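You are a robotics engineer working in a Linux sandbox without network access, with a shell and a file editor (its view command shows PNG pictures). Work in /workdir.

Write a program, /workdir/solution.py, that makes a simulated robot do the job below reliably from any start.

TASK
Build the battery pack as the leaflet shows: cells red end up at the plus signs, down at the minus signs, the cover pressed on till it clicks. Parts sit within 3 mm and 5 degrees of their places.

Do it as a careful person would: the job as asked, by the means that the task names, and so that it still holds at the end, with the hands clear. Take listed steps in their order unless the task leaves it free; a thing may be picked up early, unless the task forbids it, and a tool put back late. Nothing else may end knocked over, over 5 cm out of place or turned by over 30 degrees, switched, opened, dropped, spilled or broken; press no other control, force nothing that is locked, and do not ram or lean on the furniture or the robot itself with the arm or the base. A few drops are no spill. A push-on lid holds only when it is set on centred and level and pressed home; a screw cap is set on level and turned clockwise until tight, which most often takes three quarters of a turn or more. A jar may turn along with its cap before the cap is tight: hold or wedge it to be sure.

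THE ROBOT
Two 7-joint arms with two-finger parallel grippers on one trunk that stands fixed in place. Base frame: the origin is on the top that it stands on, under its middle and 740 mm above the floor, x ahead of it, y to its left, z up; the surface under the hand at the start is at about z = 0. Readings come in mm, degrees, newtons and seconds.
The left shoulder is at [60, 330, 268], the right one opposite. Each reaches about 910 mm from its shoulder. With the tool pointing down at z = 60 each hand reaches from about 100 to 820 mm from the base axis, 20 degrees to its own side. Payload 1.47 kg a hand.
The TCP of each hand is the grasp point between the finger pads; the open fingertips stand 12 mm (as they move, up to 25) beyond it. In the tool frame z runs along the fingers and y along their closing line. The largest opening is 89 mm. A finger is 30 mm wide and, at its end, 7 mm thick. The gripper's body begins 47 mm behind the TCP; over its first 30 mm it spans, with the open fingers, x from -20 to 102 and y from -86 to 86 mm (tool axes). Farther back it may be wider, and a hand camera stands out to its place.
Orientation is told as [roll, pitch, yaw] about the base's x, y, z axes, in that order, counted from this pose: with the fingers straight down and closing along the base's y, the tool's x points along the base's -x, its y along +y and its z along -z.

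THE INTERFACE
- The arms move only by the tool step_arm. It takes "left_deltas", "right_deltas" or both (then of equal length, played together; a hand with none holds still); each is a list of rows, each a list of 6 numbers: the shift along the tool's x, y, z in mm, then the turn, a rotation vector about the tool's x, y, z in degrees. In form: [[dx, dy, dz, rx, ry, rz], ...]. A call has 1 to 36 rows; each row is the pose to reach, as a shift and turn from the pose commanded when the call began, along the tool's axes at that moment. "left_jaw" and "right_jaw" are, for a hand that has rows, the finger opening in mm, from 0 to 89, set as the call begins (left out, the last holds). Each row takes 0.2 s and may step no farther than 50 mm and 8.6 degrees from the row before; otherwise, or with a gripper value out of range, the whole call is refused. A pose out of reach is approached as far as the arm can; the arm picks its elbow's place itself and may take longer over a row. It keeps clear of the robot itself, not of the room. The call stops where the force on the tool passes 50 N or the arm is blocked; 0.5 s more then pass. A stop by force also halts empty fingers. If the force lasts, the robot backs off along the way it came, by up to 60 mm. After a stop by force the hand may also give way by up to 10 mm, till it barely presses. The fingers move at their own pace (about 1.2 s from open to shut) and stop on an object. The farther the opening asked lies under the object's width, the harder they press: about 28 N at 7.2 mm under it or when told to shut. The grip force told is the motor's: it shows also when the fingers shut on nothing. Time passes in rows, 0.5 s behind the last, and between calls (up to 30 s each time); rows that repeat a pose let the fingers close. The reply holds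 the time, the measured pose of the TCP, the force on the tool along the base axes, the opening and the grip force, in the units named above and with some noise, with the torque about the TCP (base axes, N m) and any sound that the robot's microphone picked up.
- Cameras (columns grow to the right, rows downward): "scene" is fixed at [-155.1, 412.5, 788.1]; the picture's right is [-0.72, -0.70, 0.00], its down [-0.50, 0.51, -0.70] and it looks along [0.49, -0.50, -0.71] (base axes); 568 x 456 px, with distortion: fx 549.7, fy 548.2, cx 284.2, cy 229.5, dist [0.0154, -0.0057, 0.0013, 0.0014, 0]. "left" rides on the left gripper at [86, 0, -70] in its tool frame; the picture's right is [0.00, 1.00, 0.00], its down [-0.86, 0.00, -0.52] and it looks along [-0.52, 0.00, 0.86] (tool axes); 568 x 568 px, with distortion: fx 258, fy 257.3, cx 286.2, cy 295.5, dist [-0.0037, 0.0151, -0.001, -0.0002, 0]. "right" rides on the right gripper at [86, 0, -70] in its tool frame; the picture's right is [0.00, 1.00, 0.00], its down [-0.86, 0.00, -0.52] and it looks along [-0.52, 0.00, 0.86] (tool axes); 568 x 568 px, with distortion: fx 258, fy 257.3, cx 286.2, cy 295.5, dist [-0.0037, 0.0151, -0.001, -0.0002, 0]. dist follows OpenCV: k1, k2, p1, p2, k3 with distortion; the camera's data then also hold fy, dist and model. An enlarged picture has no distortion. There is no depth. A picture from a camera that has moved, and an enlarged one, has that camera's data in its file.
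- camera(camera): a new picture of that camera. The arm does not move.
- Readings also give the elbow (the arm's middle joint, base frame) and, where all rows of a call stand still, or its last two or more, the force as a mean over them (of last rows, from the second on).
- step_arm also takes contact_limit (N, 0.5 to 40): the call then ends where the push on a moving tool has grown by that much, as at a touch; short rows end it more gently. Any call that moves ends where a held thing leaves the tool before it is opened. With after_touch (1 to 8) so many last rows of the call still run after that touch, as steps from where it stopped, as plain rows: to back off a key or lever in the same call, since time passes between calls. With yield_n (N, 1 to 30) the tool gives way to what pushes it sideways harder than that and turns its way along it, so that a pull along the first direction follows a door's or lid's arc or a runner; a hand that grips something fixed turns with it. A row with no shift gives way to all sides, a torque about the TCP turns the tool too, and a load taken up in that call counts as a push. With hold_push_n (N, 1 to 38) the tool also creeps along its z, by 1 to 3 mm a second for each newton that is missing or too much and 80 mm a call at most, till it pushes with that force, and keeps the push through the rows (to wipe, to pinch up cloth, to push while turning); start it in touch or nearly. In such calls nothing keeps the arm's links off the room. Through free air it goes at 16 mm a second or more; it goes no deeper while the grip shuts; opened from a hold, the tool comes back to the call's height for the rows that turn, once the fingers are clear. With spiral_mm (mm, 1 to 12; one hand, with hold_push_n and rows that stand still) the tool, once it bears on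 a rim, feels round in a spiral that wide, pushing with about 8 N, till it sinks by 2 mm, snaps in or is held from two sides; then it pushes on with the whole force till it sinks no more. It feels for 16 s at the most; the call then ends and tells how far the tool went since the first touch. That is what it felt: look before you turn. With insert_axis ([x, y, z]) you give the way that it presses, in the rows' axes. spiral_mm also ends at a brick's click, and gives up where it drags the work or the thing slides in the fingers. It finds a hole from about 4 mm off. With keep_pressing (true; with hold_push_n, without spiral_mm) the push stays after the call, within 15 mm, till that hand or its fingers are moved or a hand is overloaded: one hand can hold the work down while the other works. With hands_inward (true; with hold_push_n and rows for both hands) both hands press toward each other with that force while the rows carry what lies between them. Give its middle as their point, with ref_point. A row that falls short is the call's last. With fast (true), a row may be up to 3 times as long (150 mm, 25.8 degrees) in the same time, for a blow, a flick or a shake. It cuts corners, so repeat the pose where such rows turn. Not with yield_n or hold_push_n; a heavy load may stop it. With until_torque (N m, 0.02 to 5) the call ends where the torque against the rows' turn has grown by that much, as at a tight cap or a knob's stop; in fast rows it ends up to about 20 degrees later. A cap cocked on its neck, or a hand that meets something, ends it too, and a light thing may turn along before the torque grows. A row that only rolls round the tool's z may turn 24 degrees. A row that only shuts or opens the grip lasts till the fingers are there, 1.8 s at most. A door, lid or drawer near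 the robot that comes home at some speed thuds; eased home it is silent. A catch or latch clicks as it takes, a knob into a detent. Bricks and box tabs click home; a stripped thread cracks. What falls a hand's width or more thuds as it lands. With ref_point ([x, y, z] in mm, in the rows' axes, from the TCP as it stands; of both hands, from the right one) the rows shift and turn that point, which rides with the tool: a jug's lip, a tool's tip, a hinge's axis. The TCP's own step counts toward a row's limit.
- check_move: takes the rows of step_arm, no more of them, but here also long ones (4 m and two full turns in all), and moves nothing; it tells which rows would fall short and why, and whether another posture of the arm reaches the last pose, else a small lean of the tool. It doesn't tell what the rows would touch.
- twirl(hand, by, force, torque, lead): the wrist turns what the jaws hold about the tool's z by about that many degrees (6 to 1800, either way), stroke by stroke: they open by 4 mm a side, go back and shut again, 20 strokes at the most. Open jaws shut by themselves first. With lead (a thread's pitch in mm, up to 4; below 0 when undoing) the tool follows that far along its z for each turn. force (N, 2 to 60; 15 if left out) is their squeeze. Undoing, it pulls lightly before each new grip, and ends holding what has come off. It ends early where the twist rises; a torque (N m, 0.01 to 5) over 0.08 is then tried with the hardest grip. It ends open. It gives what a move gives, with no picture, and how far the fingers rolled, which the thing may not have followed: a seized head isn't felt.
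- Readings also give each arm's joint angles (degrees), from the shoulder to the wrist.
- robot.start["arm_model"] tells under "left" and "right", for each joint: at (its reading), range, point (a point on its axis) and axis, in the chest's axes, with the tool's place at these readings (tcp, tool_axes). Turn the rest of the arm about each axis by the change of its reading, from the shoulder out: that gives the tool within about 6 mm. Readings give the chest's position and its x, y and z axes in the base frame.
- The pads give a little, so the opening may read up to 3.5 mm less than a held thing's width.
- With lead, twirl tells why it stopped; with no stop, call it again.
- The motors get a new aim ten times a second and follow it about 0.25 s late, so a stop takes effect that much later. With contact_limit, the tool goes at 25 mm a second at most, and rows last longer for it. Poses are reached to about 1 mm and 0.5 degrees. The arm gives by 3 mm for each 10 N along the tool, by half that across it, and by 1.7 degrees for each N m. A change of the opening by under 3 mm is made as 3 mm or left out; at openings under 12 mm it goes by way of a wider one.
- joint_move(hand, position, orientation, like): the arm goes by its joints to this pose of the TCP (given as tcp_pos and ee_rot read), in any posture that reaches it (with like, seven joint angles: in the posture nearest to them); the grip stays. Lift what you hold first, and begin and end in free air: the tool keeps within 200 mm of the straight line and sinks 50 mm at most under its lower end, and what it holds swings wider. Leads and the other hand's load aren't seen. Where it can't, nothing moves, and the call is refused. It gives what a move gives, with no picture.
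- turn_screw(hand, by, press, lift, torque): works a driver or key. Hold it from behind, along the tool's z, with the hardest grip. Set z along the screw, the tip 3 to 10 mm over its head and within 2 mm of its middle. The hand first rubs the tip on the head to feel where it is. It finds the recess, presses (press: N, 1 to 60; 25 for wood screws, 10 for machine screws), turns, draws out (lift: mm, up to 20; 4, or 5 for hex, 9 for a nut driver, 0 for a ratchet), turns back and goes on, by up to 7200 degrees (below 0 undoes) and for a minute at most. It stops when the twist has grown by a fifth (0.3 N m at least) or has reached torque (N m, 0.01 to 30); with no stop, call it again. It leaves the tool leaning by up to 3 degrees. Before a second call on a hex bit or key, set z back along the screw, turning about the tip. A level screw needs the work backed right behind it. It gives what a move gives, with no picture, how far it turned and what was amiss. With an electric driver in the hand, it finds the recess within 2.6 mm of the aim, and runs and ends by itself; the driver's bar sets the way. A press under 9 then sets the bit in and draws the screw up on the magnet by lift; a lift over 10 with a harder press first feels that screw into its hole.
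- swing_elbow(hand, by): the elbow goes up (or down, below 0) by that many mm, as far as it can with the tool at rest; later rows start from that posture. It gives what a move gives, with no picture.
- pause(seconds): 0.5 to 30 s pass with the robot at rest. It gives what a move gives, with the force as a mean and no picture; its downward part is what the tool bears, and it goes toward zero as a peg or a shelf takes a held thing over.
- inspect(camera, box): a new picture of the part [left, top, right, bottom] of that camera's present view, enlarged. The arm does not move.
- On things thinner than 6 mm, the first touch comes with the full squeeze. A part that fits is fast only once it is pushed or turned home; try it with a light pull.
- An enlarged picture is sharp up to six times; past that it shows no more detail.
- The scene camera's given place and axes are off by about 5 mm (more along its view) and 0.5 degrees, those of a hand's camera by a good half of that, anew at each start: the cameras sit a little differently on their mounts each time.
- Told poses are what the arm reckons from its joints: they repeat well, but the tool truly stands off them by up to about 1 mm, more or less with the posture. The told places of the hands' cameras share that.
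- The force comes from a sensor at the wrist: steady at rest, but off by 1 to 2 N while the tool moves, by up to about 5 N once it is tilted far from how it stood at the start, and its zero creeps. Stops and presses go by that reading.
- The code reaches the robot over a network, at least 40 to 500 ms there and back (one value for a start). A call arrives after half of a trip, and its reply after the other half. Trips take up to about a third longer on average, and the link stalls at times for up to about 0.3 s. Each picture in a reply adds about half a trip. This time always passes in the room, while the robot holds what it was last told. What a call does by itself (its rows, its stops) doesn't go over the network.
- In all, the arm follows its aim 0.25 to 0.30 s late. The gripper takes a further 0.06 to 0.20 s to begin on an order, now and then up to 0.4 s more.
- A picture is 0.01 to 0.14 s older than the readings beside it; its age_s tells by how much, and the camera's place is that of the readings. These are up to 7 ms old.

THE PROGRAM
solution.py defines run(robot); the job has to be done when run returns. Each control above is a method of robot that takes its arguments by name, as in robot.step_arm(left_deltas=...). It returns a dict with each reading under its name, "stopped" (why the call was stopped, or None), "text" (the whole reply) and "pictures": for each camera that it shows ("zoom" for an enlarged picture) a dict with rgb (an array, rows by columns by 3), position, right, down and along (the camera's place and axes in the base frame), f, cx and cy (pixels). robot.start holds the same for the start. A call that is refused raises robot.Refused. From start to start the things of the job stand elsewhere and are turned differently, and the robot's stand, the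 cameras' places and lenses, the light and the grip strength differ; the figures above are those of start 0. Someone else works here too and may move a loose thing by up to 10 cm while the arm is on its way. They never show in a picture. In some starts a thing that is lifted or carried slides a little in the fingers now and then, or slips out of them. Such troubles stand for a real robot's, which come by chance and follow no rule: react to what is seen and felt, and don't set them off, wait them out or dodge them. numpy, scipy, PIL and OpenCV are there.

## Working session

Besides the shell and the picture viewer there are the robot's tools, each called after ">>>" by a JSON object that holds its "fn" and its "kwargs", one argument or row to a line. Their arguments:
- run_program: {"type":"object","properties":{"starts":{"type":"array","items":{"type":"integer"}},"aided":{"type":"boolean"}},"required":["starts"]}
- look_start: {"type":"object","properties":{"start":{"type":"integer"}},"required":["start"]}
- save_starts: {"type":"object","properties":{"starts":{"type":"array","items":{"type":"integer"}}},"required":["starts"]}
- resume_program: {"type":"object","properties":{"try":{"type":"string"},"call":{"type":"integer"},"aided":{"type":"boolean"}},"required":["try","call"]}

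Start 0 reads:
time_s: 0.0
left_tcp_pos: [358.5, 157.7, 346.6]
left_ee_rot: [0.0, 0.0, 0.0]
left_contact_force: [0.0, 0.0, 0.0]
left_torque: [0.0, 0.0, 0.0]
left_grip_width: 88.9
left_gripper_force: 0.0
left_joint angles: [61.6, -28.9, -23.7, 121.9, -11.2, 85.0, -138.4]
left_elbow: [31.1, 427.0, 548.0]
right_tcp_pos: [436.0, -229.9, 338.8]
right_ee_rot: [0.0, 0.1, 0.0]
right_contact_force: [0.0, 0.0, 0.0]
right_torque: [0.0, 0.0, 0.0]
right_grip_width: 88.9
right_gripper_force: 0.1
right_joint angles: [93.9, -41.1, -55.1, 114.2, -32.6, 92.1, -134.6]
right_elbow: [115.0, -497.0, 508.0]
chest position: [0.1, -0.0, 267.8]
chest axes: [[1.0, 0.0004, 0.0], [-0.0004, 1.0, 0.0], [0.0, 0.0, 1.0]]
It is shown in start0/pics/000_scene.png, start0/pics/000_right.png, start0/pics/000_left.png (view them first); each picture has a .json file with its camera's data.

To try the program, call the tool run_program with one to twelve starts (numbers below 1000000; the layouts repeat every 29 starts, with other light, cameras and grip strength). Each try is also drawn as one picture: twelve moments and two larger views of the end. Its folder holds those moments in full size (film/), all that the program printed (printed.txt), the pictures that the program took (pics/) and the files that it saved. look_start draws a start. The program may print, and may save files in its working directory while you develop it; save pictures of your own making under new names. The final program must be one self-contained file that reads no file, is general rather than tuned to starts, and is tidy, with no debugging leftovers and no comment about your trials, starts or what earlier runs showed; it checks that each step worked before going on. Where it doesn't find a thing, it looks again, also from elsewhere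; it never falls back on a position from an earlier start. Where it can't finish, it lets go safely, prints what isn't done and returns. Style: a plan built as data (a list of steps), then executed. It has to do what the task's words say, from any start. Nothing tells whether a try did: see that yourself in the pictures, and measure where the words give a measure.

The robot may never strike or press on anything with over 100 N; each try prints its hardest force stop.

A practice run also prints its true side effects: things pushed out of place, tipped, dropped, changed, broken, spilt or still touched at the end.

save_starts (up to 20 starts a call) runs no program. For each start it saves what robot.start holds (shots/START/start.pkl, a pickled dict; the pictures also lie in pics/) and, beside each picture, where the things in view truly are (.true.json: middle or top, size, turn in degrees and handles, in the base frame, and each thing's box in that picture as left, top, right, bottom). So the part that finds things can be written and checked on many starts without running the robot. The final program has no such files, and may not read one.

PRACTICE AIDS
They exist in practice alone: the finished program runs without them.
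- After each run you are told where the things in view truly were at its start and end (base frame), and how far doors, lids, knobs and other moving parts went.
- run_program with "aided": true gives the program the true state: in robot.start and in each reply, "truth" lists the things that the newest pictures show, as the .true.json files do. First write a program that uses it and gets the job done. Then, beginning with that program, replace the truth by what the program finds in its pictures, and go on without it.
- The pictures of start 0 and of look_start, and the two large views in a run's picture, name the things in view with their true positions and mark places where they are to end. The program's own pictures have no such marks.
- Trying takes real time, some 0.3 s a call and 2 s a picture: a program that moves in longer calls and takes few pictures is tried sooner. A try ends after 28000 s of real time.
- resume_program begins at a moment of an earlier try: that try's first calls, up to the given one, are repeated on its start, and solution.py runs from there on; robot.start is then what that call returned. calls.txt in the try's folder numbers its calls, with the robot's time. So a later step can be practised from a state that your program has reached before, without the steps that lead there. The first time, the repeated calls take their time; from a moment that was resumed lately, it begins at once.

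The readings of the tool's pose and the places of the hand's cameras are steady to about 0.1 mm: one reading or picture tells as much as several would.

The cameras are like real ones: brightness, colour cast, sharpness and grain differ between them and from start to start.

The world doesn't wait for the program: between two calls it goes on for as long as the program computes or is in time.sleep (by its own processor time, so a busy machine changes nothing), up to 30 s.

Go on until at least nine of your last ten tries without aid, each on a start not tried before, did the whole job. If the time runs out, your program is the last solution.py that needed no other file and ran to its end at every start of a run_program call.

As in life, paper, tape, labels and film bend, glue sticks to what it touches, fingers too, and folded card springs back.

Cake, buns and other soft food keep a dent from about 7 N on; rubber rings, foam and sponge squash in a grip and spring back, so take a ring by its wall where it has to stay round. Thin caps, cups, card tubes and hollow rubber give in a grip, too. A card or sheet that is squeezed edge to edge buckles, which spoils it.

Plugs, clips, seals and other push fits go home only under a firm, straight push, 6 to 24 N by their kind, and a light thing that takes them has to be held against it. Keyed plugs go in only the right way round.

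```bash
cd /workdir; ls -laR . | head -50; cat start0/pics/*.json; nproc; python3 -c "import cv2,numpy,scipy;print(cv2.__version__,numpy.__version__,scipy.__version__)"
```

```text
.:
total 16
drwxr-xr-x  4 agent agent 4096 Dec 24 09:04 .
drwxr-xr-x 22 root  root  4096 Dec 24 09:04 ..
drwxr-xr-x  2 agent agent 4096 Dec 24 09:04 pics
drwxr-xr-x  3 agent agent 4096 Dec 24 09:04 start0

./pics:
total 8
drwxr-xr-x 2 agent agent 4096 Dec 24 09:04 .
drwxr-xr-x 4 agent agent 4096 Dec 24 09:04 ..

./start0:
total 12
drwxr-xr-x 3 agent agent 4096 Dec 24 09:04 .
drwxr-xr-x 4 agent agent 4096 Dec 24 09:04 ..
drwxr-xr-x 2 agent agent 4096 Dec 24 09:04 pics

./start0/pics:
total 1344
drwxr-xr-x 2 agent agent   4096 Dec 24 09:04 .
drwxr-xr-x 3 agent agent   4096 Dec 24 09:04 ..
-rw-r--r-- 1 agent agent    268 Jan  1  1970 000_left.json
-rw-r--r-- 1 agent agent 426531 Jan  1  1970 000_left.png
-rw-r--r-- 1 agent agent    269 Jan  1  1970 000_right.json
-rw-r--r-- 1 agent agent 474094 Jan  1  1970 000_right.png
-rw-r--r-- 1 agent agent    273 Jan  1  1970 000_scene.json
-rw-r--r-- 1 agent agent 448178 Jan  1  1970 000_scene.png
{"position": [273.1, 157.4, 416.6], "right": [-0.0009, 1.0, 0.0012], "down": [0.8557, 0.0, 0.5176], "along": [0.5176, 0.0015, -0.8557], "f": 258.0, "cx": 286.2, "cy": 295.5, "fy": 257.3, "dist": [-0.0037, 0.0151, -0.001, -0.0002, 0], "model": "radial", "age_s": 0.138}{"position": [349.4, -230.5, 409.2], "right": [-0.0001, 1.0, 0.0006], "down": [0.856, -0.0002, 0.517], "along": [0.517, 0.0005, -0.856], "f": 258.0, "cx": 286.2, "cy": 295.5, "fy": 257.3, "dist": [-0.0037, 0.0151, -0.001, -0.0002, 0], "model": "radial", "age_s": 0.116}{"position": [-155.1, 412.5, 788.1], "right": [-0.7158, -0.6983, 0.0], "down": [-0.4956, 0.508, -0.7045], "along": [0.492, -0.5043, -0.7097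], "f": 549.7, "cx": 284.2, "cy": 229.5, "fy": 548.2, "dist": [0.0154, -0.0057, 0.0013, 0.0014, 0], "model": "radial", "age_s": 0.123}2
4.12.0 2.3.5 1.16.1
```

View /workdir/start0/pics/000_scene.png

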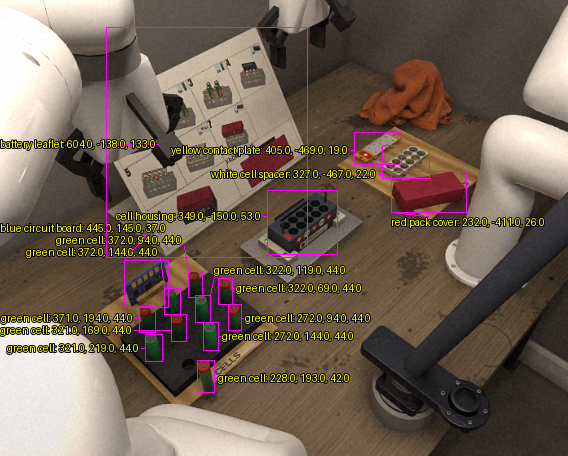

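View /workdir/start0/pics/000_left.png

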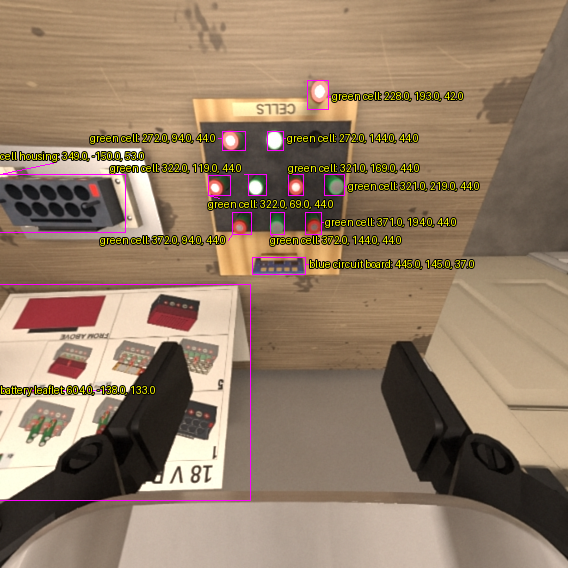

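View /workdir/start0/pics/000_right.png

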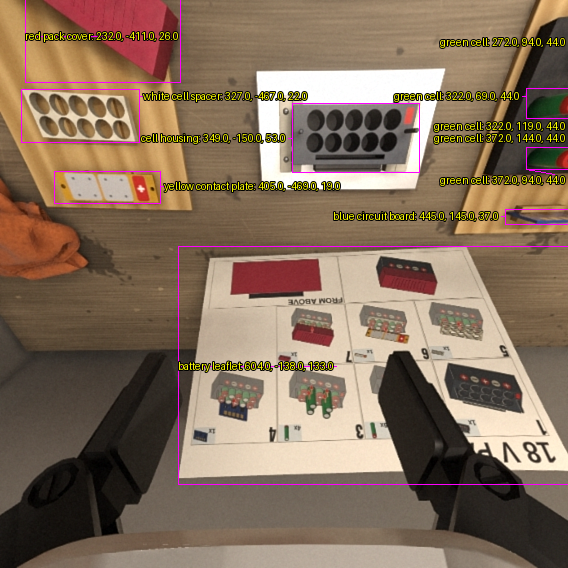

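>>> {"fn": "save_starts", "kwargs": {
  "starts": [0,1,2,3,4,5,6,7,8,9,10,11,12,13,14,15,16,17,18,19]
}}

```text
shots/0: start.pkl, pics/000_scene.true.json, pics/000_right.true.json, pics/000_left.true.json
shots/1: start.pkl, pics/000_scene.true.json, pics/000_right.true.json, pics/000_left.true.json
shots/2: start.pkl, pics/000_scene.true.json, pics/000_right.true.json, pics/000_left.true.json
shots/3: start.pkl, pics/000_scene.true.json, pics/000_right.true.json, pics/000_left.true.json
shots/4: start.pkl, pics/000_scene.true.json, pics/000_right.true.json, pics/000_left.true.json
shots/5: start.pkl, pics/000_scene.true.json, pics/000_right.true.json, pics/000_left.true.json
shots/6: start.pkl, pics/000_scene.true.json, pics/000_right.true.json, pics/000_left.true.json
shots/7: start.pkl, pics/000_scene.true.json, pics/000_right.true.json, pics/000_left.true.json
shots/8: start.pkl, pics/000_scene.true.json, pics/000_right.true.json, pics/000_left.true.json
shots/9: start.pkl, pics/000_scene.true.json, pics/000_right.true.json, pics/000_left.true.json
shots/10: start.pkl, pics/000_scene.true.json, pics/000_right.true.json, pics/000_left.true.json
shots/11: start.pkl, pics/000_scene.true.json, pics/000_right.true.json, pics/000_left.true.json
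shots/12: start.pkl, pics/000_scene.true.json, pics/000_right.true.json, pics/000_left.true.json
shots/13: start.pkl, pics/000_scene.true.json, pics/000_right.true.json, pics/000_left.true.json
shots/14: start.pkl, pics/000_scene.true.json, pics/000_right.true.json, pics/000_left.true.json
shots/15: start.pkl, pics/000_scene.true.json, pics/000_right.true.json, pics/000_left.true.json
shots/16: start.pkl, pics/000_scene.true.json, pics/000_right.true.json, pics/000_left.true.json
shots/17: start.pkl, pics/000_scene.true.json, pics/000_right.true.json, pics/000_left.true.json
shots/18: start.pkl, pics/000_scene.true.json, pics/000_right.true.json, pics/000_left.true.json
shots/19: start.pkl, pics/000_scene.true.json, pics/000_right.true.json, pics/000_left.true.json
```

```bash
cd /workdir; ls -R shots/0; cat shots/0/pics/*scene*.true.json; python3 -c "
import pickle
d=pickle.load(open('shots/0/start.pkl','rb'))
for k,v in d.items():
    if k=='pictures':
        for c,p in v.items(): print(c,{a:(b if a!='rgb' else b.shape) for a,b in p.items()})
    else: print(k,v)
"
```

```text
shots/0:
pics
start.pkl

shots/0/pics:
000_left.json
000_left.png
000_left.true.json
000_right.json
000_right.png
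000_right.true.json
000_scene.json
000_scene.png
000_scene.true.json
{"time_s": 0.0, "things": [{"name": "green cell", "centre": [228.0, 193.0, 42.0], "size": [18.0, 18.0, 65.0], "yaw": -143.0, "tilt": 0, "foot_top_z": [9.0, 74.0], "box": [197, 360, 214, 392]}, {"name": "green cell", "centre": [272.0, 144.0, 44.0], "size": [18.0, 18.0, 65.0], "yaw": -90.0, "tilt": 180, "foot_top_z": [11.0, 76.0], "box": [203, 322, 218, 350]}, {"name": "green cell", "centre": [272.0, 94.0, 44.0], "size": [18.0, 18.0, 65.0], "yaw": -90.0, "tilt": 0, "foot_top_z": [11.0, 76.0], "box": [228, 304, 241, 330]}, {"name": "green cell", "centre": [321.0, 219.0, 44.0], "size": [18.0, 18.0, 65.0], "yaw": -90.0, "tilt": 180, "foot_top_z": [11.0, 76.0], "box": [145, 334, 162, 361]}, {"name": "green cell", "centre": [321.0, 169.0, 44.0], "size": [18.0, 18.0, 65.0], "yaw": -90.0, "tilt": 0, "foot_top_z": [11.0, 76.0], "box": [171, 314, 186, 341]}, {"name": "green cell", "centre": [322.0, 119.0, 44.0], "size": [18.0, 18.0, 65.0], "yaw": -90.0, "tilt": 180, "foot_top_z": [11.0, 76.0], "box": [195, 295, 210, 322]}, {"name": "green cell", "centre": [322.0, 69.0, 44.0], "size": [18.0, 18.0, 65.0], "yaw": -90.0, "tilt": 0, "foot_top_z": [11.0, 76.0], "box": [218, 278, 232, 304]}, {"name": "green cell", "centre": [371.0, 194.0, 44.0], "size": [18.0, 18.0, 65.0], "yaw": -90.0, "tilt": 0, "foot_top_z": [11.0, 76.0], "box": [139, 306, 155, 332]}, {"name": "green cell", "centre": [372.0, 144.0, 44.0], "size": [18.0, 18.0, 65.0], "yaw": -90.0, "tilt": 180, "foot_top_z": [11.0, 76.0], "box": [164, 288, 180, 314]}, {"name": "green cell", "centre": [372.0, 94.0, 44.0], "size": [18.0, 18.0, 65.0], "yaw": -90.0, "tilt": 0, "foot_top_z": [11.0, 76.0], "box": [188, 271, 202, 297]}, {"name": "blue circuit board", "centre":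 [445.0, 145.0, 37.0], "size": [80.0, 4.0, 55.0], "yaw": -90.0, "tilt": 0, "foot_top_z": [9.0, 64.0], "box": [124, 260, 168, 307]}, {"name": "white cell spacer", "centre": [327.0, -467.0, 22.0], "size": [110.0, 44.0, 9.0], "yaw": -91.0, "tilt": 0, "foot_top_z": [17.0, 26.0], "box": [382, 145, 429, 178]}, {"name": "yellow contact plate", "centre": [405.0, -469.0, 19.0], "size": [128.0, 36.0, 4.0], "yaw": -91.0, "tilt": 0, "foot_top_z": [17.0, 21.0], "box": [354, 132, 401, 164]}, {"name": "red pack cover", "centre": [232.0, -411.0, 26.0], "size": [134.0, 58.0, 33.0], "yaw": -120.0, "tilt": 0, "foot_top_z": [9.0, 42.0], "box": [391, 171, 466, 212]}, {"name": "battery leaflet", "centre": [604.0, -138.0, 133.0], "size": [420.0, 193.0, 265.0], "yaw": -88.0, "tilt": 0, "foot_top_z": [0.0, 265.0], "box": [106, 27, 307, 257]}, {"name": "cell housing", "centre": [349.0, -150.0, 53.0], "size": [134.0, 66.0, 77.0], "yaw": -90.0, "tilt": 0, "foot_top_z": [14.0, 91.0], "box": [267, 190, 337, 254]}]}stopped None
text time_s: 0.0
left_tcp_pos: [358.5, 157.7, 346.6]
left_ee_rot: [0.0, 0.0, 0.0]
left_contact_force: [0.0, 0.0, 0.0]
left_torque: [0.0, 0.0, 0.0]
left_grip_width: 88.9
left_gripper_force: 0.0
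left_joint angles: [61.6, -28.9, -23.7, 121.9, -11.2, 85.0, -138.4]
left_elbow: [31.1, 427.0, 548.0]
right_tcp_pos: [436.0, -229.9, 338.8]
right_ee_rot: [0.0, 0.1, 0.0]
right_contact_force: [0.0, 0.0, 0.0]
right_torque: [0.0, 0.0, 0.0]
right_grip_width: 88.9
right_gripper_force: 0.1
right_joint angles: [93.9, -41.1, -55.1, 114.2, -32.6, 92.1, -134.6]
right_elbow: [115.0, -497.0, 508.0]
chest position: [0.1, -0.0, 267.8]
chest axes: [[1.0, 0.0004, 0.0], [-0.0004, 1.0, 0.0], [0.0, 0.0, 1.0]]
time_s 0.0
left_tcp_pos [358.5, 157.7, 346.6]
left_ee_rot [0.0, 0.0, 0.0]
left_contact_force [0.0, 0.0, 0.0]
left_torque [0.0, 0.0, 0.0]
left_grip_width 88.9
left_gripper_force 0.0
left_joint angles [61.6, -28.9, -23.7, 121.9, -11.2, 85.0, -138.4]
left_elbow [31.1, 427.0, 548.0]
right_tcp_pos [436.0, -229.9, 338.8]
right_ee_rot [0.0, 0.1, 0.0]
right_contact_force [0.0, 0.0, 0.0]
right_torque [0.0, 0.0, 0.0]
right_grip_width 88.9
right_gripper_force 0.1
right_joint angles [93.9, -41.1, -55.1, 114.2, -32.6, 92.1, -134.6]
right_elbow [115.0, -497.0, 508.0]
chest position [0.1, -0.0, 267.8]
chest axes [[1.0, 0.0004, 0.0], [-0.0004, 1.0, 0.0], [0.0, 0.0, 1.0]]
scene {'position': array([-155.1,  412.5,  788.1]), 'right': array([-0.7158, -0.6983,  0.    ]), 'down': array([-0.4956,  0.508 , -0.7045]), 'along': array([ 0.492 , -0.5043, -0.7097]), 'f': 549.7, 'cx': 284.2, 'cy': 229.5, 'fy': 548.2, 'dist': array([ 0.0154, -0.0057,  0.0013,  0.0014,  0.    ]), 'model': 'radial', 'age_s': 0.123, 'rgb': (456, 568, 3)}
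right {'position': array([ 349.4, -230.5,  409.2]), 'right': array([-1.e-04,  1.e+00,  6.e-04]), 'down': array([ 8.56e-01, -2.00e-04,  5.17e-01]), 'along': array([ 5.17e-01,  5.00e-04, -8.56e-01]), 'f': 258.0, 'cx': 286.2, 'cy': 295.5, 'fy': 257.3, 'dist': array([-0.0037,  0.0151, -0.001 , -0.0002,  0.    ]), 'model': 'radial', 'age_s': 0.116, 'rgb': (568, 568, 3)}
left {'position': array([273.1, 157.4, 416.6]), 'right': array([-9.0e-04,  1.0e+00,  1.2e-03]), 'down': array([0.8557, 0.    , 0.5176]), 'along': array([ 0.5176,  0.0015, -0.8557]), 'f': 258.0, 'cx': 286.2, 'cy': 295.5, 'fy': 257.3, 'dist': array([-0.0037,  0.0151, -0.001 , -0.0002,  0.    ]), 'model': 'radial', 'age_s': 0.138, 'rgb': (568, 568, 3)}
arm_model {'left': {'at': [61.57, -28.86, -23.68, 121.94, -11.23, 84.96, -138.44], 'range': [[-175.0, 175.0], [-116.0, 118.0], [-175.0, 175.0], [-3.0, 181.0], [-175.0, 175.0], [-95.0, 178.0], [-175.0, 175.0]], 'point': [[60.0, 330.0, 0.0], [60.0, 330.0, 0.0], [-7.3, 454.4, 256.6], [31.3, 427.4, 279.9], [301.6, 207.9, 325.3], [301.6, 207.9, 325.3], [358.4, 157.5, 228.3]], 'axis': [[0.0, 0.0, -1.0], [0.8794, 0.4761, 0.0], [0.2298, -0.4244, -0.8758], [0.6379, 0.7454, -0.1939], [-0.7453, 0.6608, 0.0883], [0.6634, 0.7483, 0.0001], [0.0003, -0.0003, 1.0]], 'slides': [False, False, False, False, False, False, False], 'tcp': [358.4, 157.5, 78.5], 'tool_axes': [[-1.0, -0.0001, 0.0003], [-0.0001, 1.0, 0.0003], [-0.0003, 0.0003, -1.0]]}, 'right': {'at': [93.85, -41.13, -55.05, 114.17, -32.62, 92.08, -134.55], 'range': [[-175.0, 175.0], [-116.0, 118.0], [-175.0, 175.0], [-3.0, 181.0], [-175.0, 175.0], [-95.0, 178.0], [-175.0, 175.0]], 'point': [[60.0, -330.0, 0.0], [60.0, -330.0, 0.0], [72.9, -522.3, 220.7], [114.4, -496.8, 240.5], [382.8, -284.1, 317.8], [382.8, -284.1, 317.8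], [436.1, -230.0, 220.7]], 'axis': [[0.0, 0.0, 1.0], [-0.9977, -0.0672, 0.0], [0.0442, -0.6563, 0.7532], [-0.613, 0.5775, 0.5392], [0.7016, 0.7117, 0.0353], [-0.7121, 0.702, 0.0005], [-0.001, -0.0003, -1.0]], 'slides': [False, False, False, False, False, False, False], 'tcp': [435.9, -230.0, 70.9], 'tool_axes': [[-1.0, 0.0007, 0.001], [0.0007, 1.0, -0.0003], [-0.001, -0.0003, -1.0]]}}
```

>>> {"fn": "save_starts", "kwargs": {
  "starts": [20,21,22,23,24,25,26,27,28,29,30,31,32,33,34,35,36,37,38,39]
}}

```text
shots/20: start.pkl, pics/000_scene.true.json, pics/000_right.true.json, pics/000_left.true.json
shots/21: start.pkl, pics/000_scene.true.json, pics/000_right.true.json, pics/000_left.true.json
shots/22: start.pkl, pics/000_scene.true.json, pics/000_right.true.json, pics/000_left.true.json
shots/23: start.pkl, pics/000_scene.true.json, pics/000_right.true.json, pics/000_left.true.json
shots/24: start.pkl, pics/000_scene.true.json, pics/000_right.true.json, pics/000_left.true.json
shots/25: start.pkl, pics/000_scene.true.json, pics/000_right.true.json, pics/000_left.true.json
shots/26: start.pkl, pics/000_scene.true.json, pics/000_right.true.json, pics/000_left.true.json
shots/27: start.pkl, pics/000_scene.true.json, pics/000_right.true.json, pics/000_left.true.json
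shots/28: start.pkl, pics/000_scene.true.json, pics/000_right.true.json, pics/000_left.true.json
shots/29: start.pkl, pics/000_scene.true.json, pics/000_right.true.json, pics/000_left.true.json
shots/30: start.pkl, pics/000_scene.true.json, pics/000_right.true.json, pics/000_left.true.json
shots/31: start.pkl, pics/000_scene.true.json, pics/000_right.true.json, pics/000_left.true.json
shots/32: start.pkl, pics/000_scene.true.json, pics/000_right.true.json, pics/000_left.true.json
shots/33: start.pkl, pics/000_scene.true.json, pics/000_right.true.json, pics/000_left.true.json
shots/34: start.pkl, pics/000_scene.true.json, pics/000_right.true.json, pics/000_left.true.json
shots/35: start.pkl, pics/000_scene.true.json, pics/000_right.true.json, pics/000_left.true.json
shots/36: start.pkl, pics/000_scene.true.json, pics/000_right.true.json, pics/000_left.true.json
shots/37: start.pkl, pics/000_scene.true.json, pics/000_right.true.json, pics/000_left.true.json
shots/38: start.pkl, pics/000_scene.true.json, pics/000_right.true.json, pics/000_left.true.json
shots/39: start.pkl, pics/000_scene.true.json, pics/000_right.true.json, pics/000_left.true.json
```

```bash
cd /workdir; mkdir -p dev view; cat > dev/tr.py <<'E'
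import json,glob,pickle
def truth(s):
    out={}
    for c in ['scene','left','right']:
        for t in json.load(open(f'/workdir/shots/{s}/pics/000_{c}.true.json'))['things']:
            out[(t['name'],tuple(t.get('centre',t.get('top',[0]))))]=t
    return list(out.values())
def start(s): return pickle.load(open(f'/workdir/shots/{s}/start.pkl','rb'))
if __name__=='__main__':
  for s in range(31):
    T=truth(s); d=start(s)
    print('==',s,d['left_tcp_pos'],d['right_tcp_pos'],d['chest position'],d['pictures']['scene']['position'])
    cells=[t for t in T if 'cell' == t['name'].split()[-1]]
    print('  ',cells[0]['name'],len(cells),cells[0]['size'],' '.join(f"{t['centre'][0]:.0f},{t['centre'][1]:.0f},{t['centre'][2]:.0f}/{t['tilt']}" for t in cells))
    for t in T:
        if t not in cells: print('  ',t['name'],[int(x) for x in t['centre']],[int(x) for x in t['size']],t['yaw'],t['tilt'],end=';')
    print()
E
python3 dev/tr.py
```

```text
== 0 [358.5, 157.7, 346.6] [436.0, -229.9, 338.8] [0.1, -0.0, 267.8] [-155.1  412.5  788.1]
   green cell 10 [18.0, 18.0, 65.0] 228,193,42/0 272,144,44/180 272,94,44/0 321,219,44/180 321,169,44/0 322,119,44/180 322,69,44/0 371,194,44/0 372,144,44/180 372,94,44/0
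   blue circuit board [445, 145, 37] [80, 4, 55] -90.0 0;   white cell spacer [327, -467, 22] [110, 44, 9] -91.0 0;   yellow contact plate [405, -469, 19] [128, 36, 4] -91.0 0;   red pack cover [232, -411, 26] [134, 58, 33] -120.0 0;   battery leaflet [604, -138, 133] [420, 193, 265] -88.0 0;   cell housing [349, -150, 53] [134, 66, 77] -90.0 0;
== 1 [272.8, 669.2, 314.7] [389.3, -40.5, 286.6] [-0.0, -0.2, 267.9] [-92.6  -2.  787.5]
   green cell 10 [18.0, 18.0, 65.0] 261,292,44/0 260,242,44/180 260,192,44/0 311,317,44/180 310,267,44/0 310,217,44/180 310,167,44/0 361,291,44/0 360,241,44/180 436,173,42/0
   blue circuit board [433, 241, 37] [80, 4, 55] -90.0 0;   white cell spacer [319, -341, 22] [110, 44, 9] -96.0 0;   yellow contact plate [397, -349, 19] [128, 36, 4] -96.0 0;   red pack cover [250, -277, 26] [134, 58, 33] 76.0 0;   cell housing [349, -50, 53] [134, 66, 77] -90.0 0;   battery leaflet [571, -99, 133] [420, 193, 265] -85.0 0;
== 2 [379.4, 95.2, 313.4] [397.5, -236.5, 293.7] [0.0, 0.0, 268.1] [  39.7 -121.6 1073.7]
   green cell 10 [18.0, 18.0, 65.0] 219,141,44/0 222,91,44/180 225,41,44/0 267,169,44/180 270,119,44/0 273,70,44/180 276,20,44/0 319,148,44/0 322,98,44/180 394,20,42/0
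   blue circuit board [395, 102, 37] [80, 4, 55] -86.0 0;   white cell spacer [296, -480, 22] [110, 44, 9] -88.0 0;   yellow contact plate [374, -477, 19] [128, 36, 4] -88.0 0;   red pack cover [168, -465, 26] [134, 58, 33] 68.0 0;   battery leaflet [554, -218, 133] [420, 193, 265] -91.0 0;   cell housing [299, -200, 53] [134, 66, 77] -90.0 0;
== 3 [383.8, 258.9, 320.0] [456.2, -77.1, 276.8] [0.1, 0.1, 267.9] [-146.1  437.9  865.7]
   green cell 10 [18.0, 18.0, 65.0] 214,290,33/0 270,235,44/180 206,186,33/0 320,310,44/180 320,260,44/0 320,210,44/180 314,87,16/76 401,276,42/0 370,235,44/180 415,159,42/0
   blue circuit board [443, 235, 37] [80, 4, 55] -90.0 0;   white cell spacer [352, -336, 22] [110, 44, 9] -88.0 0;   yellow contact plate [430, -333, 19] [128, 36, 4] -88.0 0;   red pack cover [246, -330, 26] [134, 58, 33] 116.0 0;   battery leaflet [599, -155, 133] [420, 193, 265] -93.0 0;   cell housing [349, -50, 53] [134, 66, 77] -90.0 0;
== 4 [426.0, 506.2, 301.6] [390.6, 27.2, 338.4] [-0.1, -0.0, 267.9] [-177.4 -282.2  967.4]
   green cell 10 [18.0, 18.0, 65.0] 202,390,33/0 270,335,44/180 198,282,33/0 320,410,44/180 320,360,44/0 320,310,44/180 320,260,44/0 370,385,44/0 370,335,44/180 370,285,44/0
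   blue circuit board [443, 335, 37] [80, 4, 55] -90.0 0;   white cell spacer [359, -222, 22] [110, 44, 9] -97.0 0;   yellow contact plate [437, -232, 19] [128, 36, 4] -97.0 0;   red pack cover [265, -179, 26] [134, 58, 33] -85.0 0;   cell housing [349, 50, 53] [134, 66, 77] -90.0 0;   battery leaflet [603, 50, 133] [420, 193, 265] -90.0 0;
== 5 [346.5, 363.7, 334.4] [387.2, 60.1, 330.5] [0.1, 0.0, 268.1] [  79.8   -9.2 1078.2]
   green cell 10 [18.0, 18.0, 65.0] 276,386,44/0 279,336,44/180 201,282,33/0 325,414,44/180 328,364,44/0 330,314,44/180 332,264,44/0 376,391,44/0 379,341,44/180 426,262,42/0
   blue circuit board [452, 344, 37] [80, 4, 55] -87.0 0;   white cell spacer [343, -256, 22] [110, 44, 9] -90.0 0;   yellow contact plate [421, -256, 19] [128, 36, 4] -90.0 0;   red pack cover [234, -189, 26] [134, 58, 33] -53.0 0;   cell housing [349, 50, 53] [134, 66, 77] -90.0 0;   cell board [359, 340, 15] [210, 250, 29] -87.0 0;
== 6 [334.0, 204.0, 361.4] [383.1, -80.2, 314.0] [-0.1, 0.1, 268.1] [ -52.6  -44.4 1066. ]
   green cell 10 [18.0, 18.0, 65.0] 212,238,33/0 270,185,44/180 234,134,42/0 320,260,44/180 320,210,44/0 320,160,44/180 320,110,44/0 370,235,44/0 370,185,44/180 370,135,44/0
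   blue circuit board [443, 185, 37] [80, 4, 55] -90.0 0;   white cell spacer [369, -381, 22] [110, 44, 9] -92.0 0;   yellow contact plate [447, -384, 19] [128, 36, 4] -92.0 0;   red pack cover [275, -320, 26] [134, 58, 33] 69.0 0;   cell housing [349, -100, 53] [134, 66, 77] -90.0 0;   pack jig [345, -100, 16] [220, 130, 32] -90.0 0;
== 7 [408.9, 487.1, 320.4] [462.6, 17.5, 299.8] [-0.1, -0.1, 268.0] [ -4.3 777.3 781. ]
   green cell 10 [18.0, 18.0, 65.0] 193,398,9/90 283,335,44/180 283,285,44/0 335,409,44/180 334,359,44/0 333,309,44/180 355,187,16/76 384,383,44/0 383,333,44/180 433,258,42/0
   blue circuit board [456, 332, 37] [80, 4, 55] -91.0 0;   white cell spacer [369, -236, 22] [110, 44, 9] -87.0 0;   yellow contact plate [447, -233, 19] [128, 36, 4] -87.0 0;   red pack cover [247, -164, 26] [134, 58, 33] 46.0 0;   battery leaflet [606, -6, 133] [420, 193, 265] -90.0 0;   cell housing [349, 50, 53] [134, 66, 77] -90.0 0;
== 8 [385.8, 255.8, 309.9] [527.1, -27.7, 274.6] [-0.1, -0.2, 267.9] [-75.8 358.4 901.8]
   green cell 10 [18.0, 18.0, 65.0] 270,289,44/0 268,239,44/180 266,190,44/0 321,312,44/180 319,262,44/0 317,212,44/180 314,162,44/0 370,285,44/0 368,235,44/180 452,158,42/0
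   blue circuit board [440, 232, 37] [80, 4, 55] -92.0 0;   white cell spacer [369, -323, 22] [110, 44, 9] -82.0 0;   yellow contact plate [446, -312, 19] [128, 36, 4] -82.0 0;   red pack cover [282, -336, 26] [134, 58, 33] -82.0 0;   battery leaflet [606, -27, 133] [420, 193, 265] -90.0 0;   cell housing [349, -50, 53] [134, 66, 77] -90.0 0;
== 9 [422.2, 343.2, 290.0] [462.6, -19.5, 281.4] [-0.1, 0.0, 268.1] [-190.5  396.   923.6]
   green cell 9 [18.0, 18.0, 65.0] 270,235,44/180 270,185,44/0 320,310,44/180 320,260,44/0 320,210,44/180 320,160,44/0 370,285,44/0 370,235,44/180 370,185,44/0
   blue circuit board [443, 235, 37] [80, 4, 55] -90.0 0;   white cell spacer [374, -336, 22] [110, 44, 9] -88.0 0;   yellow contact plate [452, -334, 19] [128, 36, 4] -88.0 0;   red pack cover [256, -311, 26] [134, 58, 33] -94.0 0;   battery leaflet [606, -20, 133] [420, 193, 265] -89.0 0;   cell housing [349, -50, 53] [134, 66, 77] -90.0 0;   pack jig [345, -50, 16] [220, 130, 32] -90.0 0;
== 10 [375.0, 112.5, 352.4] [341.0, -192.5, 343.1] [0.1, -0.0, 268.1] [-230.2  352.4  815.4]
   green cell 10 [18.0, 18.0, 65.0] 172,180,33/0 256,127,44/180 262,77,44/0 298,206,44/180 304,157,44/0 309,107,44/180 314,57,44/0 351,187,44/0 356,137,44/180 361,87,44/0
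   blue circuit board [429, 145, 37] [80, 4, 55] -84.0 0;   white cell spacer [332, -439, 22] [110, 44, 9] -95.0 0;   yellow contact plate [409, -445, 19] [128, 36, 4] -95.0 0;   red pack cover [244, -432, 26] [134, 58, 33] -95.0 0;   cell housing [349, -150, 53] [134, 66, 77] -90.0 0;   pack jig [345, -150, 16] [220, 130, 32] -90.0 0;
== 11 [341.8, 312.4, 375.1] [549.7, -330.5, 356.9] [-0.0, 0.1, 268.0] [-135.   568.   740.1]
   green cell 10 [18.0, 18.0, 65.0] 182,279,33/0 277,242,44/180 220,199,33/0 330,315,44/180 328,265,44/0 327,215,44/180 311,125,33/0 379,289,44/0 377,239,44/180 376,189,44/0
   blue circuit board [450, 237, 37] [80, 4, 55] -92.0 0;   white cell spacer [325, -360, 22] [110, 44, 9] -89.0 0;   yellow contact plate [403, -358, 19] [128, 36, 4] -89.0 0;   red pack cover [214, -293, 26] [134, 58, 33] -4.0 0;   battery leaflet [577, -168, 133] [420, 193, 265] -86.0 0;   cell board [357, 239, 15] [210, 250, 29] -92.0 0;
== 12 [416.2, 202.0, 301.3] [358.6, -157.7, 351.8] [0.0, 0.2, 268.1] [-94.6 -12.6 786.7]
   green cell 10 [18.0, 18.0, 65.0] 196,177,33/0 270,135,44/180 228,80,42/0 320,210,44/180 320,160,44/0 320,110,44/180 320,60,44/0 370,185,44/0 370,135,44/180 370,85,44/0
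   blue circuit board [443, 135, 37] [80, 4, 55] -90.0 0;   white cell spacer [355, -421, 22] [110, 44, 9] -90.0 0;   yellow contact plate [433, -421, 19] [128, 36, 4] -90.0 0;   red pack cover [258, -374, 26] [134, 58, 33] -116.0 0;   cell board [350, 135, 15] [210, 250, 29] -90.0 0;   cell housing [349, -150, 53] [134, 66, 77] -90.0 0;
== 13 [343.2, 310.5, 373.5] [390.4, -34.5, 317.9] [-0.1, 0.1, 268.0] [-198.5  461.7  793.5]
   green cell 10 [18.0, 18.0, 65.0] 237,290,42/0 267,236,44/180 232,177,42/0 318,310,44/180 318,260,44/0 317,210,44/180 316,160,44/0 406,263,42/0 367,234,44/180 367,184,44/0
   blue circuit board [440, 233, 37] [80, 4, 55] -91.0 0;   white cell spacer [364, -330, 22] [110, 44, 9] -87.0 0;   yellow contact plate [442, -326, 19] [128, 36, 4] -87.0 0;   red pack cover [276, -335, 26] [134, 58, 33] -87.0 0;   cell housing [349, -50, 53] [134, 66, 77] -90.0 0;   pack jig [345, -50, 16] [220, 130, 32] -90.0 0;
== 14 [68.2, 730.4, 297.2] [549.6, -330.5, 297.9] [0.0, -0.0, 268.1] [ -49.2  316.7 1207.5]
   green cell 10 [18.0, 18.0, 65.0] 220,435,44/0 220,385,44/180 154,341,33/0 270,460,44/180 270,410,44/0 270,360,44/180 298,240,16/76 320,435,44/0 320,385,44/180 320,335,44/0
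   blue circuit board [393, 385, 37] [80, 4, 55] -90.0 0;   white cell spacer [282, -183, 22] [110, 44, 9] -94.0 0;   yellow contact plate [360, -188, 19] [128, 36, 4] -94.0 0;   red pack cover [193, -136, 26] [134, 58, 33] -91.0 0;Traceback (most recent call last):
  File "/workdir/dev/tr.py", line 16, in <module>
    if t not in cells: print('  ',t['name'],[int(x) for x in t['centre']],[int(x) for x in t['size']],t['yaw'],t['tilt'],end=';')
                                                                                           ~^^^^^^^^
KeyError: 'size'
```

```bash
cd /workdir; cat > dev/t2.py <<'E'
from tr import *
for s in range(14,32):
    T=truth(s); d=start(s)
    print('==',s,d['left_tcp_pos'],d['left_ee_rot'],d['right_tcp_pos'],d['right_ee_rot'])
    cells=[t for t in T if 'cell' == t['name'].split()[-1]]
    print('  ',len(cells),' '.join(f"{t['centre'][0]:.0f},{t['centre'][1]:.0f},{t['centre'][2]:.0f}/{t['tilt']}" for t in cells if t['centre'][2]!=44), sum(t['tilt']==180 for t in cells))
    for t in T:
        if t not in cells: 
            if 'size' not in t: print(t); continue
            print('  ',t['name'].split()[-1],[int(x) for x in t['centre']],t['yaw'],t['tilt'] or '',end=';')
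    print()
names={}
for s in range(40):
    for t in truth(s): names.setdefault((t['name'],tuple(t.get('size',[]))),[]).append(s)
for k,v in names.items(): print(k,len(v))
E
cd dev; python3 t2.py
```

```text
== 14 [68.2, 730.4, 297.2] [0.0, 0.0, 0.0] [549.6, -330.5, 297.9] [0.1, -0.1, -0.1]
   10 154,341,33/0 298,240,16/76 4
   board [393, 385, 37] -90.0 ;   spacer [282, -183, 22] -94.0 ;   plate [360, -188, 19] -94.0 ;   cover [193, -136, 26] -91.0 ;{'name': 'orange t-shirt', 'centre': [405.0, -414.0, 35.0], 'corners': [[305.0, -386.0, 6.0], [342.0, -516.0, 7.0], [490.0, -452.0, 10.0], [473.0, -305.0, 4.0]], 'top_z': 128.0, 'own_corners': [[410.0, -333.0, 2.0], [428.0, -409.0, 1.0], [307.0, -430.0, 1.0], [478.0, -353.0, 3.0]], 'lies_open': 0.17, 'neck': [352.0, -506.0, 2.0], 'box': [76, -8, 312, 172]}
   board [267, -182, 9] -94.0 ;
== 15 [388.7, 321.1, 373.2] [0.1, 0.0, 0.0] [382.6, -81.1, 344.5] [0.0, 0.0, 0.1]
   10 176,139,9/90 339,119,33/0 4
   board [426, 242, 37] -85.0 ;   spacer [370, -342, 22] -90.0 ;   plate [448, -341, 19] -90.0 ;   cover [282, -342, 26] -90.0 ;   housing [349, -50, 53] -90.0 ;   jig [345, -50, 16] -90.0 ;
== 16 [373.8, 505.9, 316.9] [0.0, 0.0, 0.0] [462.1, 28.7, 301.9] [0.0, 0.0, 0.0]
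   10 182,391,9/90 178,280,9/90 303,189,16/76 423,196,9/90 4
   board [443, 335, 37] -90.0 ;   spacer [350, -227, 22] -95.0 ;   plate [427, -235, 19] -95.0 ;   cover [245, -174, 26] -77.0 ;   leaflet [611, 49, 133] -91.0 ;   housing [349, 50, 53] -90.0 ;
== 17 [376.0, 108.1, 350.7] [0.0, 0.0, 0.0] [437.0, -257.4, 370.2] [0.1, 0.0, 0.0]
   10  4
   board [432, 139, 37] -86.0 ;   spacer [339, -438, 22] -91.0 ;   plate [417, -440, 19] -91.0 ;   cover [251, -412, 26] 104.0 ;   leaflet [585, -230, 133] -90.0 ;   board [339, 132, 15] -86.0 ;
== 18 [355.3, 164.5, 346.2] [0.0, 0.0, 0.0] [363.5, -145.9, 341.5] [0.0, 0.0, 0.1]
   10 236,86,42/0 307,-10,16/77 443,59,42/0 4
   board [443, 135, 37] -90.0 ;   spacer [342, -436, 22] -93.0 ;   plate [420, -440, 19] -93.0 ;   cover [254, -431, 26] -93.0 ;   housing [349, -150, 53] -90.0 ;   jig [345, -150, 16] -90.0 ;
== 19 [373.4, 118.0, 342.0] [0.0, 0.0, 0.1] [427.7, -177.2, 299.8] [0.1, 0.0, 0.0]
   10 217,180,42/0 294,-3,9/90 4
   board [431, 138, 37] -89.0 ;   spacer [375, -428, 22] -93.0 ;   plate [453, -432, 19] -93.0 ;   cover [287, -517, 26] -106.0 ;   housing [349, -150, 53] -90.0 ;   leaflet [604, -101, 133] -90.0 ;
== 20 [335.9, 200.7, 365.3] [0.0, 0.0, 0.0] [442.6, -135.2, 279.2] [0.0, 0.0, 0.0]
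   10 141,225,33/0 147,126,33/0 359,229,42/0 4
   board [393, 185, 37] -90.0 ;   spacer [319, -377, 22] -91.0 ;   plate [397, -378, 19] -91.0 ;   cover [233, -420, 26] 82.0 ;   leaflet [556, -92, 133] -91.0 ;   housing [299, -100, 53] -90.0 ;
== 21 [412.5, 209.8, 296.8] [-0.1, 0.1, 0.3] [378.8, -98.7, 297.0] [0.0, 0.0, 0.1]
   10 235,244,42/0 440,103,42/0 4
   board [443, 185, 37] -90.0 ;   spacer [359, -373, 22] -88.0 ;   plate [437, -370, 19] -88.0 ;   cover [271, -375, 26] -88.0 ;   housing [349, -100, 53] -90.0 ;   jig [345, -100, 16] -90.0 ;
== 22 [359.7, 154.9, 371.1] [0.0, 0.0, 0.1] [342.0, -190.9, 350.7] [0.0, 0.0, 0.0]
   10 233,80,42/0 337,-2,9/90 471,159,42/0 429,-17,9/90 4
   board [443, 135, 37] -90.0 ;   spacer [371, -430, 22] -95.0 ;   plate [448, -437, 19] -95.0 ;   cover [283, -422, 26] -95.0 ;   housing [349, -150, 53] -90.0 ;   jig [345, -150, 16] -90.0 ;
== 23 [378.3, 266.5, 289.7] [0.0, 0.0, 0.1] [436.6, -153.0, 286.2] [0.0, 0.1, 0.0]
   10 469,192,42/0 4
   board [440, 175, 37] -96.0 ;   spacer [362, -387, 22] -92.0 ;   plate [440, -390, 19] -92.0 ;   cover [274, -384, 26] -92.0 ;   housing [349, -100, 53] -90.0 ;   leaflet [611, -85, 133] -90.0 ;
== 24 [342.4, 440.9, 339.8] [0.0, 0.0, 0.1] [389.0, 44.6, 284.7] [0.0, 0.0, 0.0]
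   10 182,258,33/0 318,220,33/0 4
   board [443, 335, 37] -90.0 ;   spacer [368, -239, 22] -92.0 ;   plate [446, -242, 19] -92.0 ;   cover [274, -167, 26] 63.0 ;   housing [349, 50, 53] -90.0 ;   jig [345, 50, 16] -90.0 ;
== 25 [375.5, 112.6, 365.6] [-0.2, 0.0, 0.2] [390.3, -248.4, 327.4] [0.0, 0.0, 0.0]
   10 330,126,42/0 349,30,42/0 4
   board [372, 95, 37] -90.0 ;   spacer [274, -473, 22] -88.0 ;   plate [352, -471, 19] -88.0 ;   cover [159, -470, 26] -9.0 ;   leaflet [526, -269, 133] -95.0 ;   housing [299, -200, 53] -90.0 ;
== 26 [351.4, 172.3, 349.9] [-0.1, 0.0, 0.0] [421.8, -189.9, 276.7] [0.0, 0.0, 0.1]
   10 245,73,42/0 405,181,42/0 4
   board [447, 139, 37] -88.0 ;   spacer [357, -438, 22] -90.0 ;   plate [435, -439, 19] -90.0 ;   cover [258, -414, 26] -66.0 ;   housing [349, -150, 53] -90.0 ;   leaflet [601, -128, 133] -91.0 ;
== 27 [385.8, 256.1, 311.3] [0.0, 0.0, 0.0] [530.2, -54.0, 340.6] [0.0, 0.0, 0.0]
   10 240,288,42/0 4
   board [437, 213, 37] -99.0 ;   spacer [366, -335, 22] -90.0 ;   plate [444, -335, 19] -90.0 ;   cover [266, -321, 26] -107.0 ;   leaflet [607, -23, 133] -91.0 ;   board [345, 227, 15] -99.0 ;
== 28 [433.1, 163.7, 269.3] [0.0, 0.1, 0.0] [417.5, -199.8, 282.7] [0.1, 0.0, 0.1]
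   10 168,189,9/90 4
   board [422, 133, 37] -92.0 ;   spacer [343, -436, 22] -93.0 ;   plate [421, -440, 19] -93.0 ;   cover [255, -432, 26] -93.0 ;   housing [349, -150, 53] -90.0 ;   leaflet [599, -111, 133] -92.0 ;
== 29 [348.9, 178.3, 373.9] [0.1, 0.0, 0.1] [404.3, -225.5, 305.3] [0.0, 0.0, 0.0]
   10 228,193,42/0 4
   board [445, 145, 37] -90.0 ;   spacer [327, -467, 22] -91.0 ;   plate [405, -469, 19] -91.0 ;   cover [232, -411, 26] -120.0 ;   housing [349, -150, 53] -90.0 ;   leaflet [604, -138, 133] -88.0 ;
== 30 [375.7, 269.9, 366.3] [0.0, 0.0, 0.1] [387.2, -56.5, 300.4] [0.0, 0.0, 0.1]
   10 436,173,42/0 4
   board [433, 241, 37] -90.0 ;   spacer [319, -341, 22] -96.0 ;   plate [397, -349, 19] -96.0 ;   cover [250, -277, 26] 76.0 ;   housing [349, -50, 53] -90.0 ;   leaflet [571, -99, 133] -85.0 ;
== 31 [374.7, 114.2, 313.3] [0.0, -0.1, 0.0] [393.8, -243.9, 313.9] [0.0, -0.1, 0.0]
   10 394,20,42/0 4
   board [395, 102, 37] -86.0 ;   spacer [296, -480, 22] -88.0 ;   plate [374, -477, 19] -88.0 ;   cover [168, -465, 26] 68.0 ;   leaflet [554, -218, 133] -91.0 ;   housing [299, -200, 53] -90.0 ;
('green cell', (18.0, 18.0, 65.0)) 399
('blue circuit board', (80.0, 4.0, 55.0)) 40
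('white cell spacer', (110.0, 44.0, 9.0)) 40
('yellow contact plate', (128.0, 36.0, 4.0)) 40
('red pack cover', (134.0, 58.0, 33.0)) 40
('battery leaflet', (420.0, 193.0, 265.0)) 26
('cell housing', (134.0, 66.0, 77.0)) 35
('cell board', (210.0, 250.0, 29.0)) 6
('pack jig', (220.0, 130.0, 32.0)) 12
('orange t-shirt', ()) 1
('pack parts board', (210.0, 250.0, 17.0)) 1
```

```bash
cd /workdir; cat > dev/mont.py <<'E'
import sys,cv2,numpy as np
def mont(files,out,cols=3,scale=1.0,label=True):
    ims=[cv2.imread(f) if isinstance(f,str) else f for f in files]
    h=max(i.shape[0] for i in ims); w=max(i.shape[1] for i in ims)
    rows=(len(ims)+cols-1)//cols
    M=np.zeros((rows*h,cols*w,3),np.uint8)
    for k,i in enumerate(ims):
        M[k//cols*h:k//cols*h+i.shape[0],k%cols*w:k%cols*w+i.shape[1]]=i
        if label and isinstance(files[k],str): cv2.putText(M,'/'.join(files[k].split('/')[-3:]),(k%cols*w+3,k//cols*h+14),0,0.45,(0,255,255),1)
    if scale!=1: M=cv2.resize(M,None,fx=scale,fy=scale,interpolation=cv2.INTER_AREA if scale<1 else cv2.INTER_CUBIC)
    cv2.imwrite(out,M)
if __name__=='__main__':
    mont(sys.argv[4:],sys.argv[1],int(sys.argv[2]),float(sys.argv[3]))
E
python3 dev/mont.py view/a.png 3 1 shots/{3,7,14}/pics/000_scene.png shots/{3,7,14}/pics/000_left.png
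```

```text
(no output)
```

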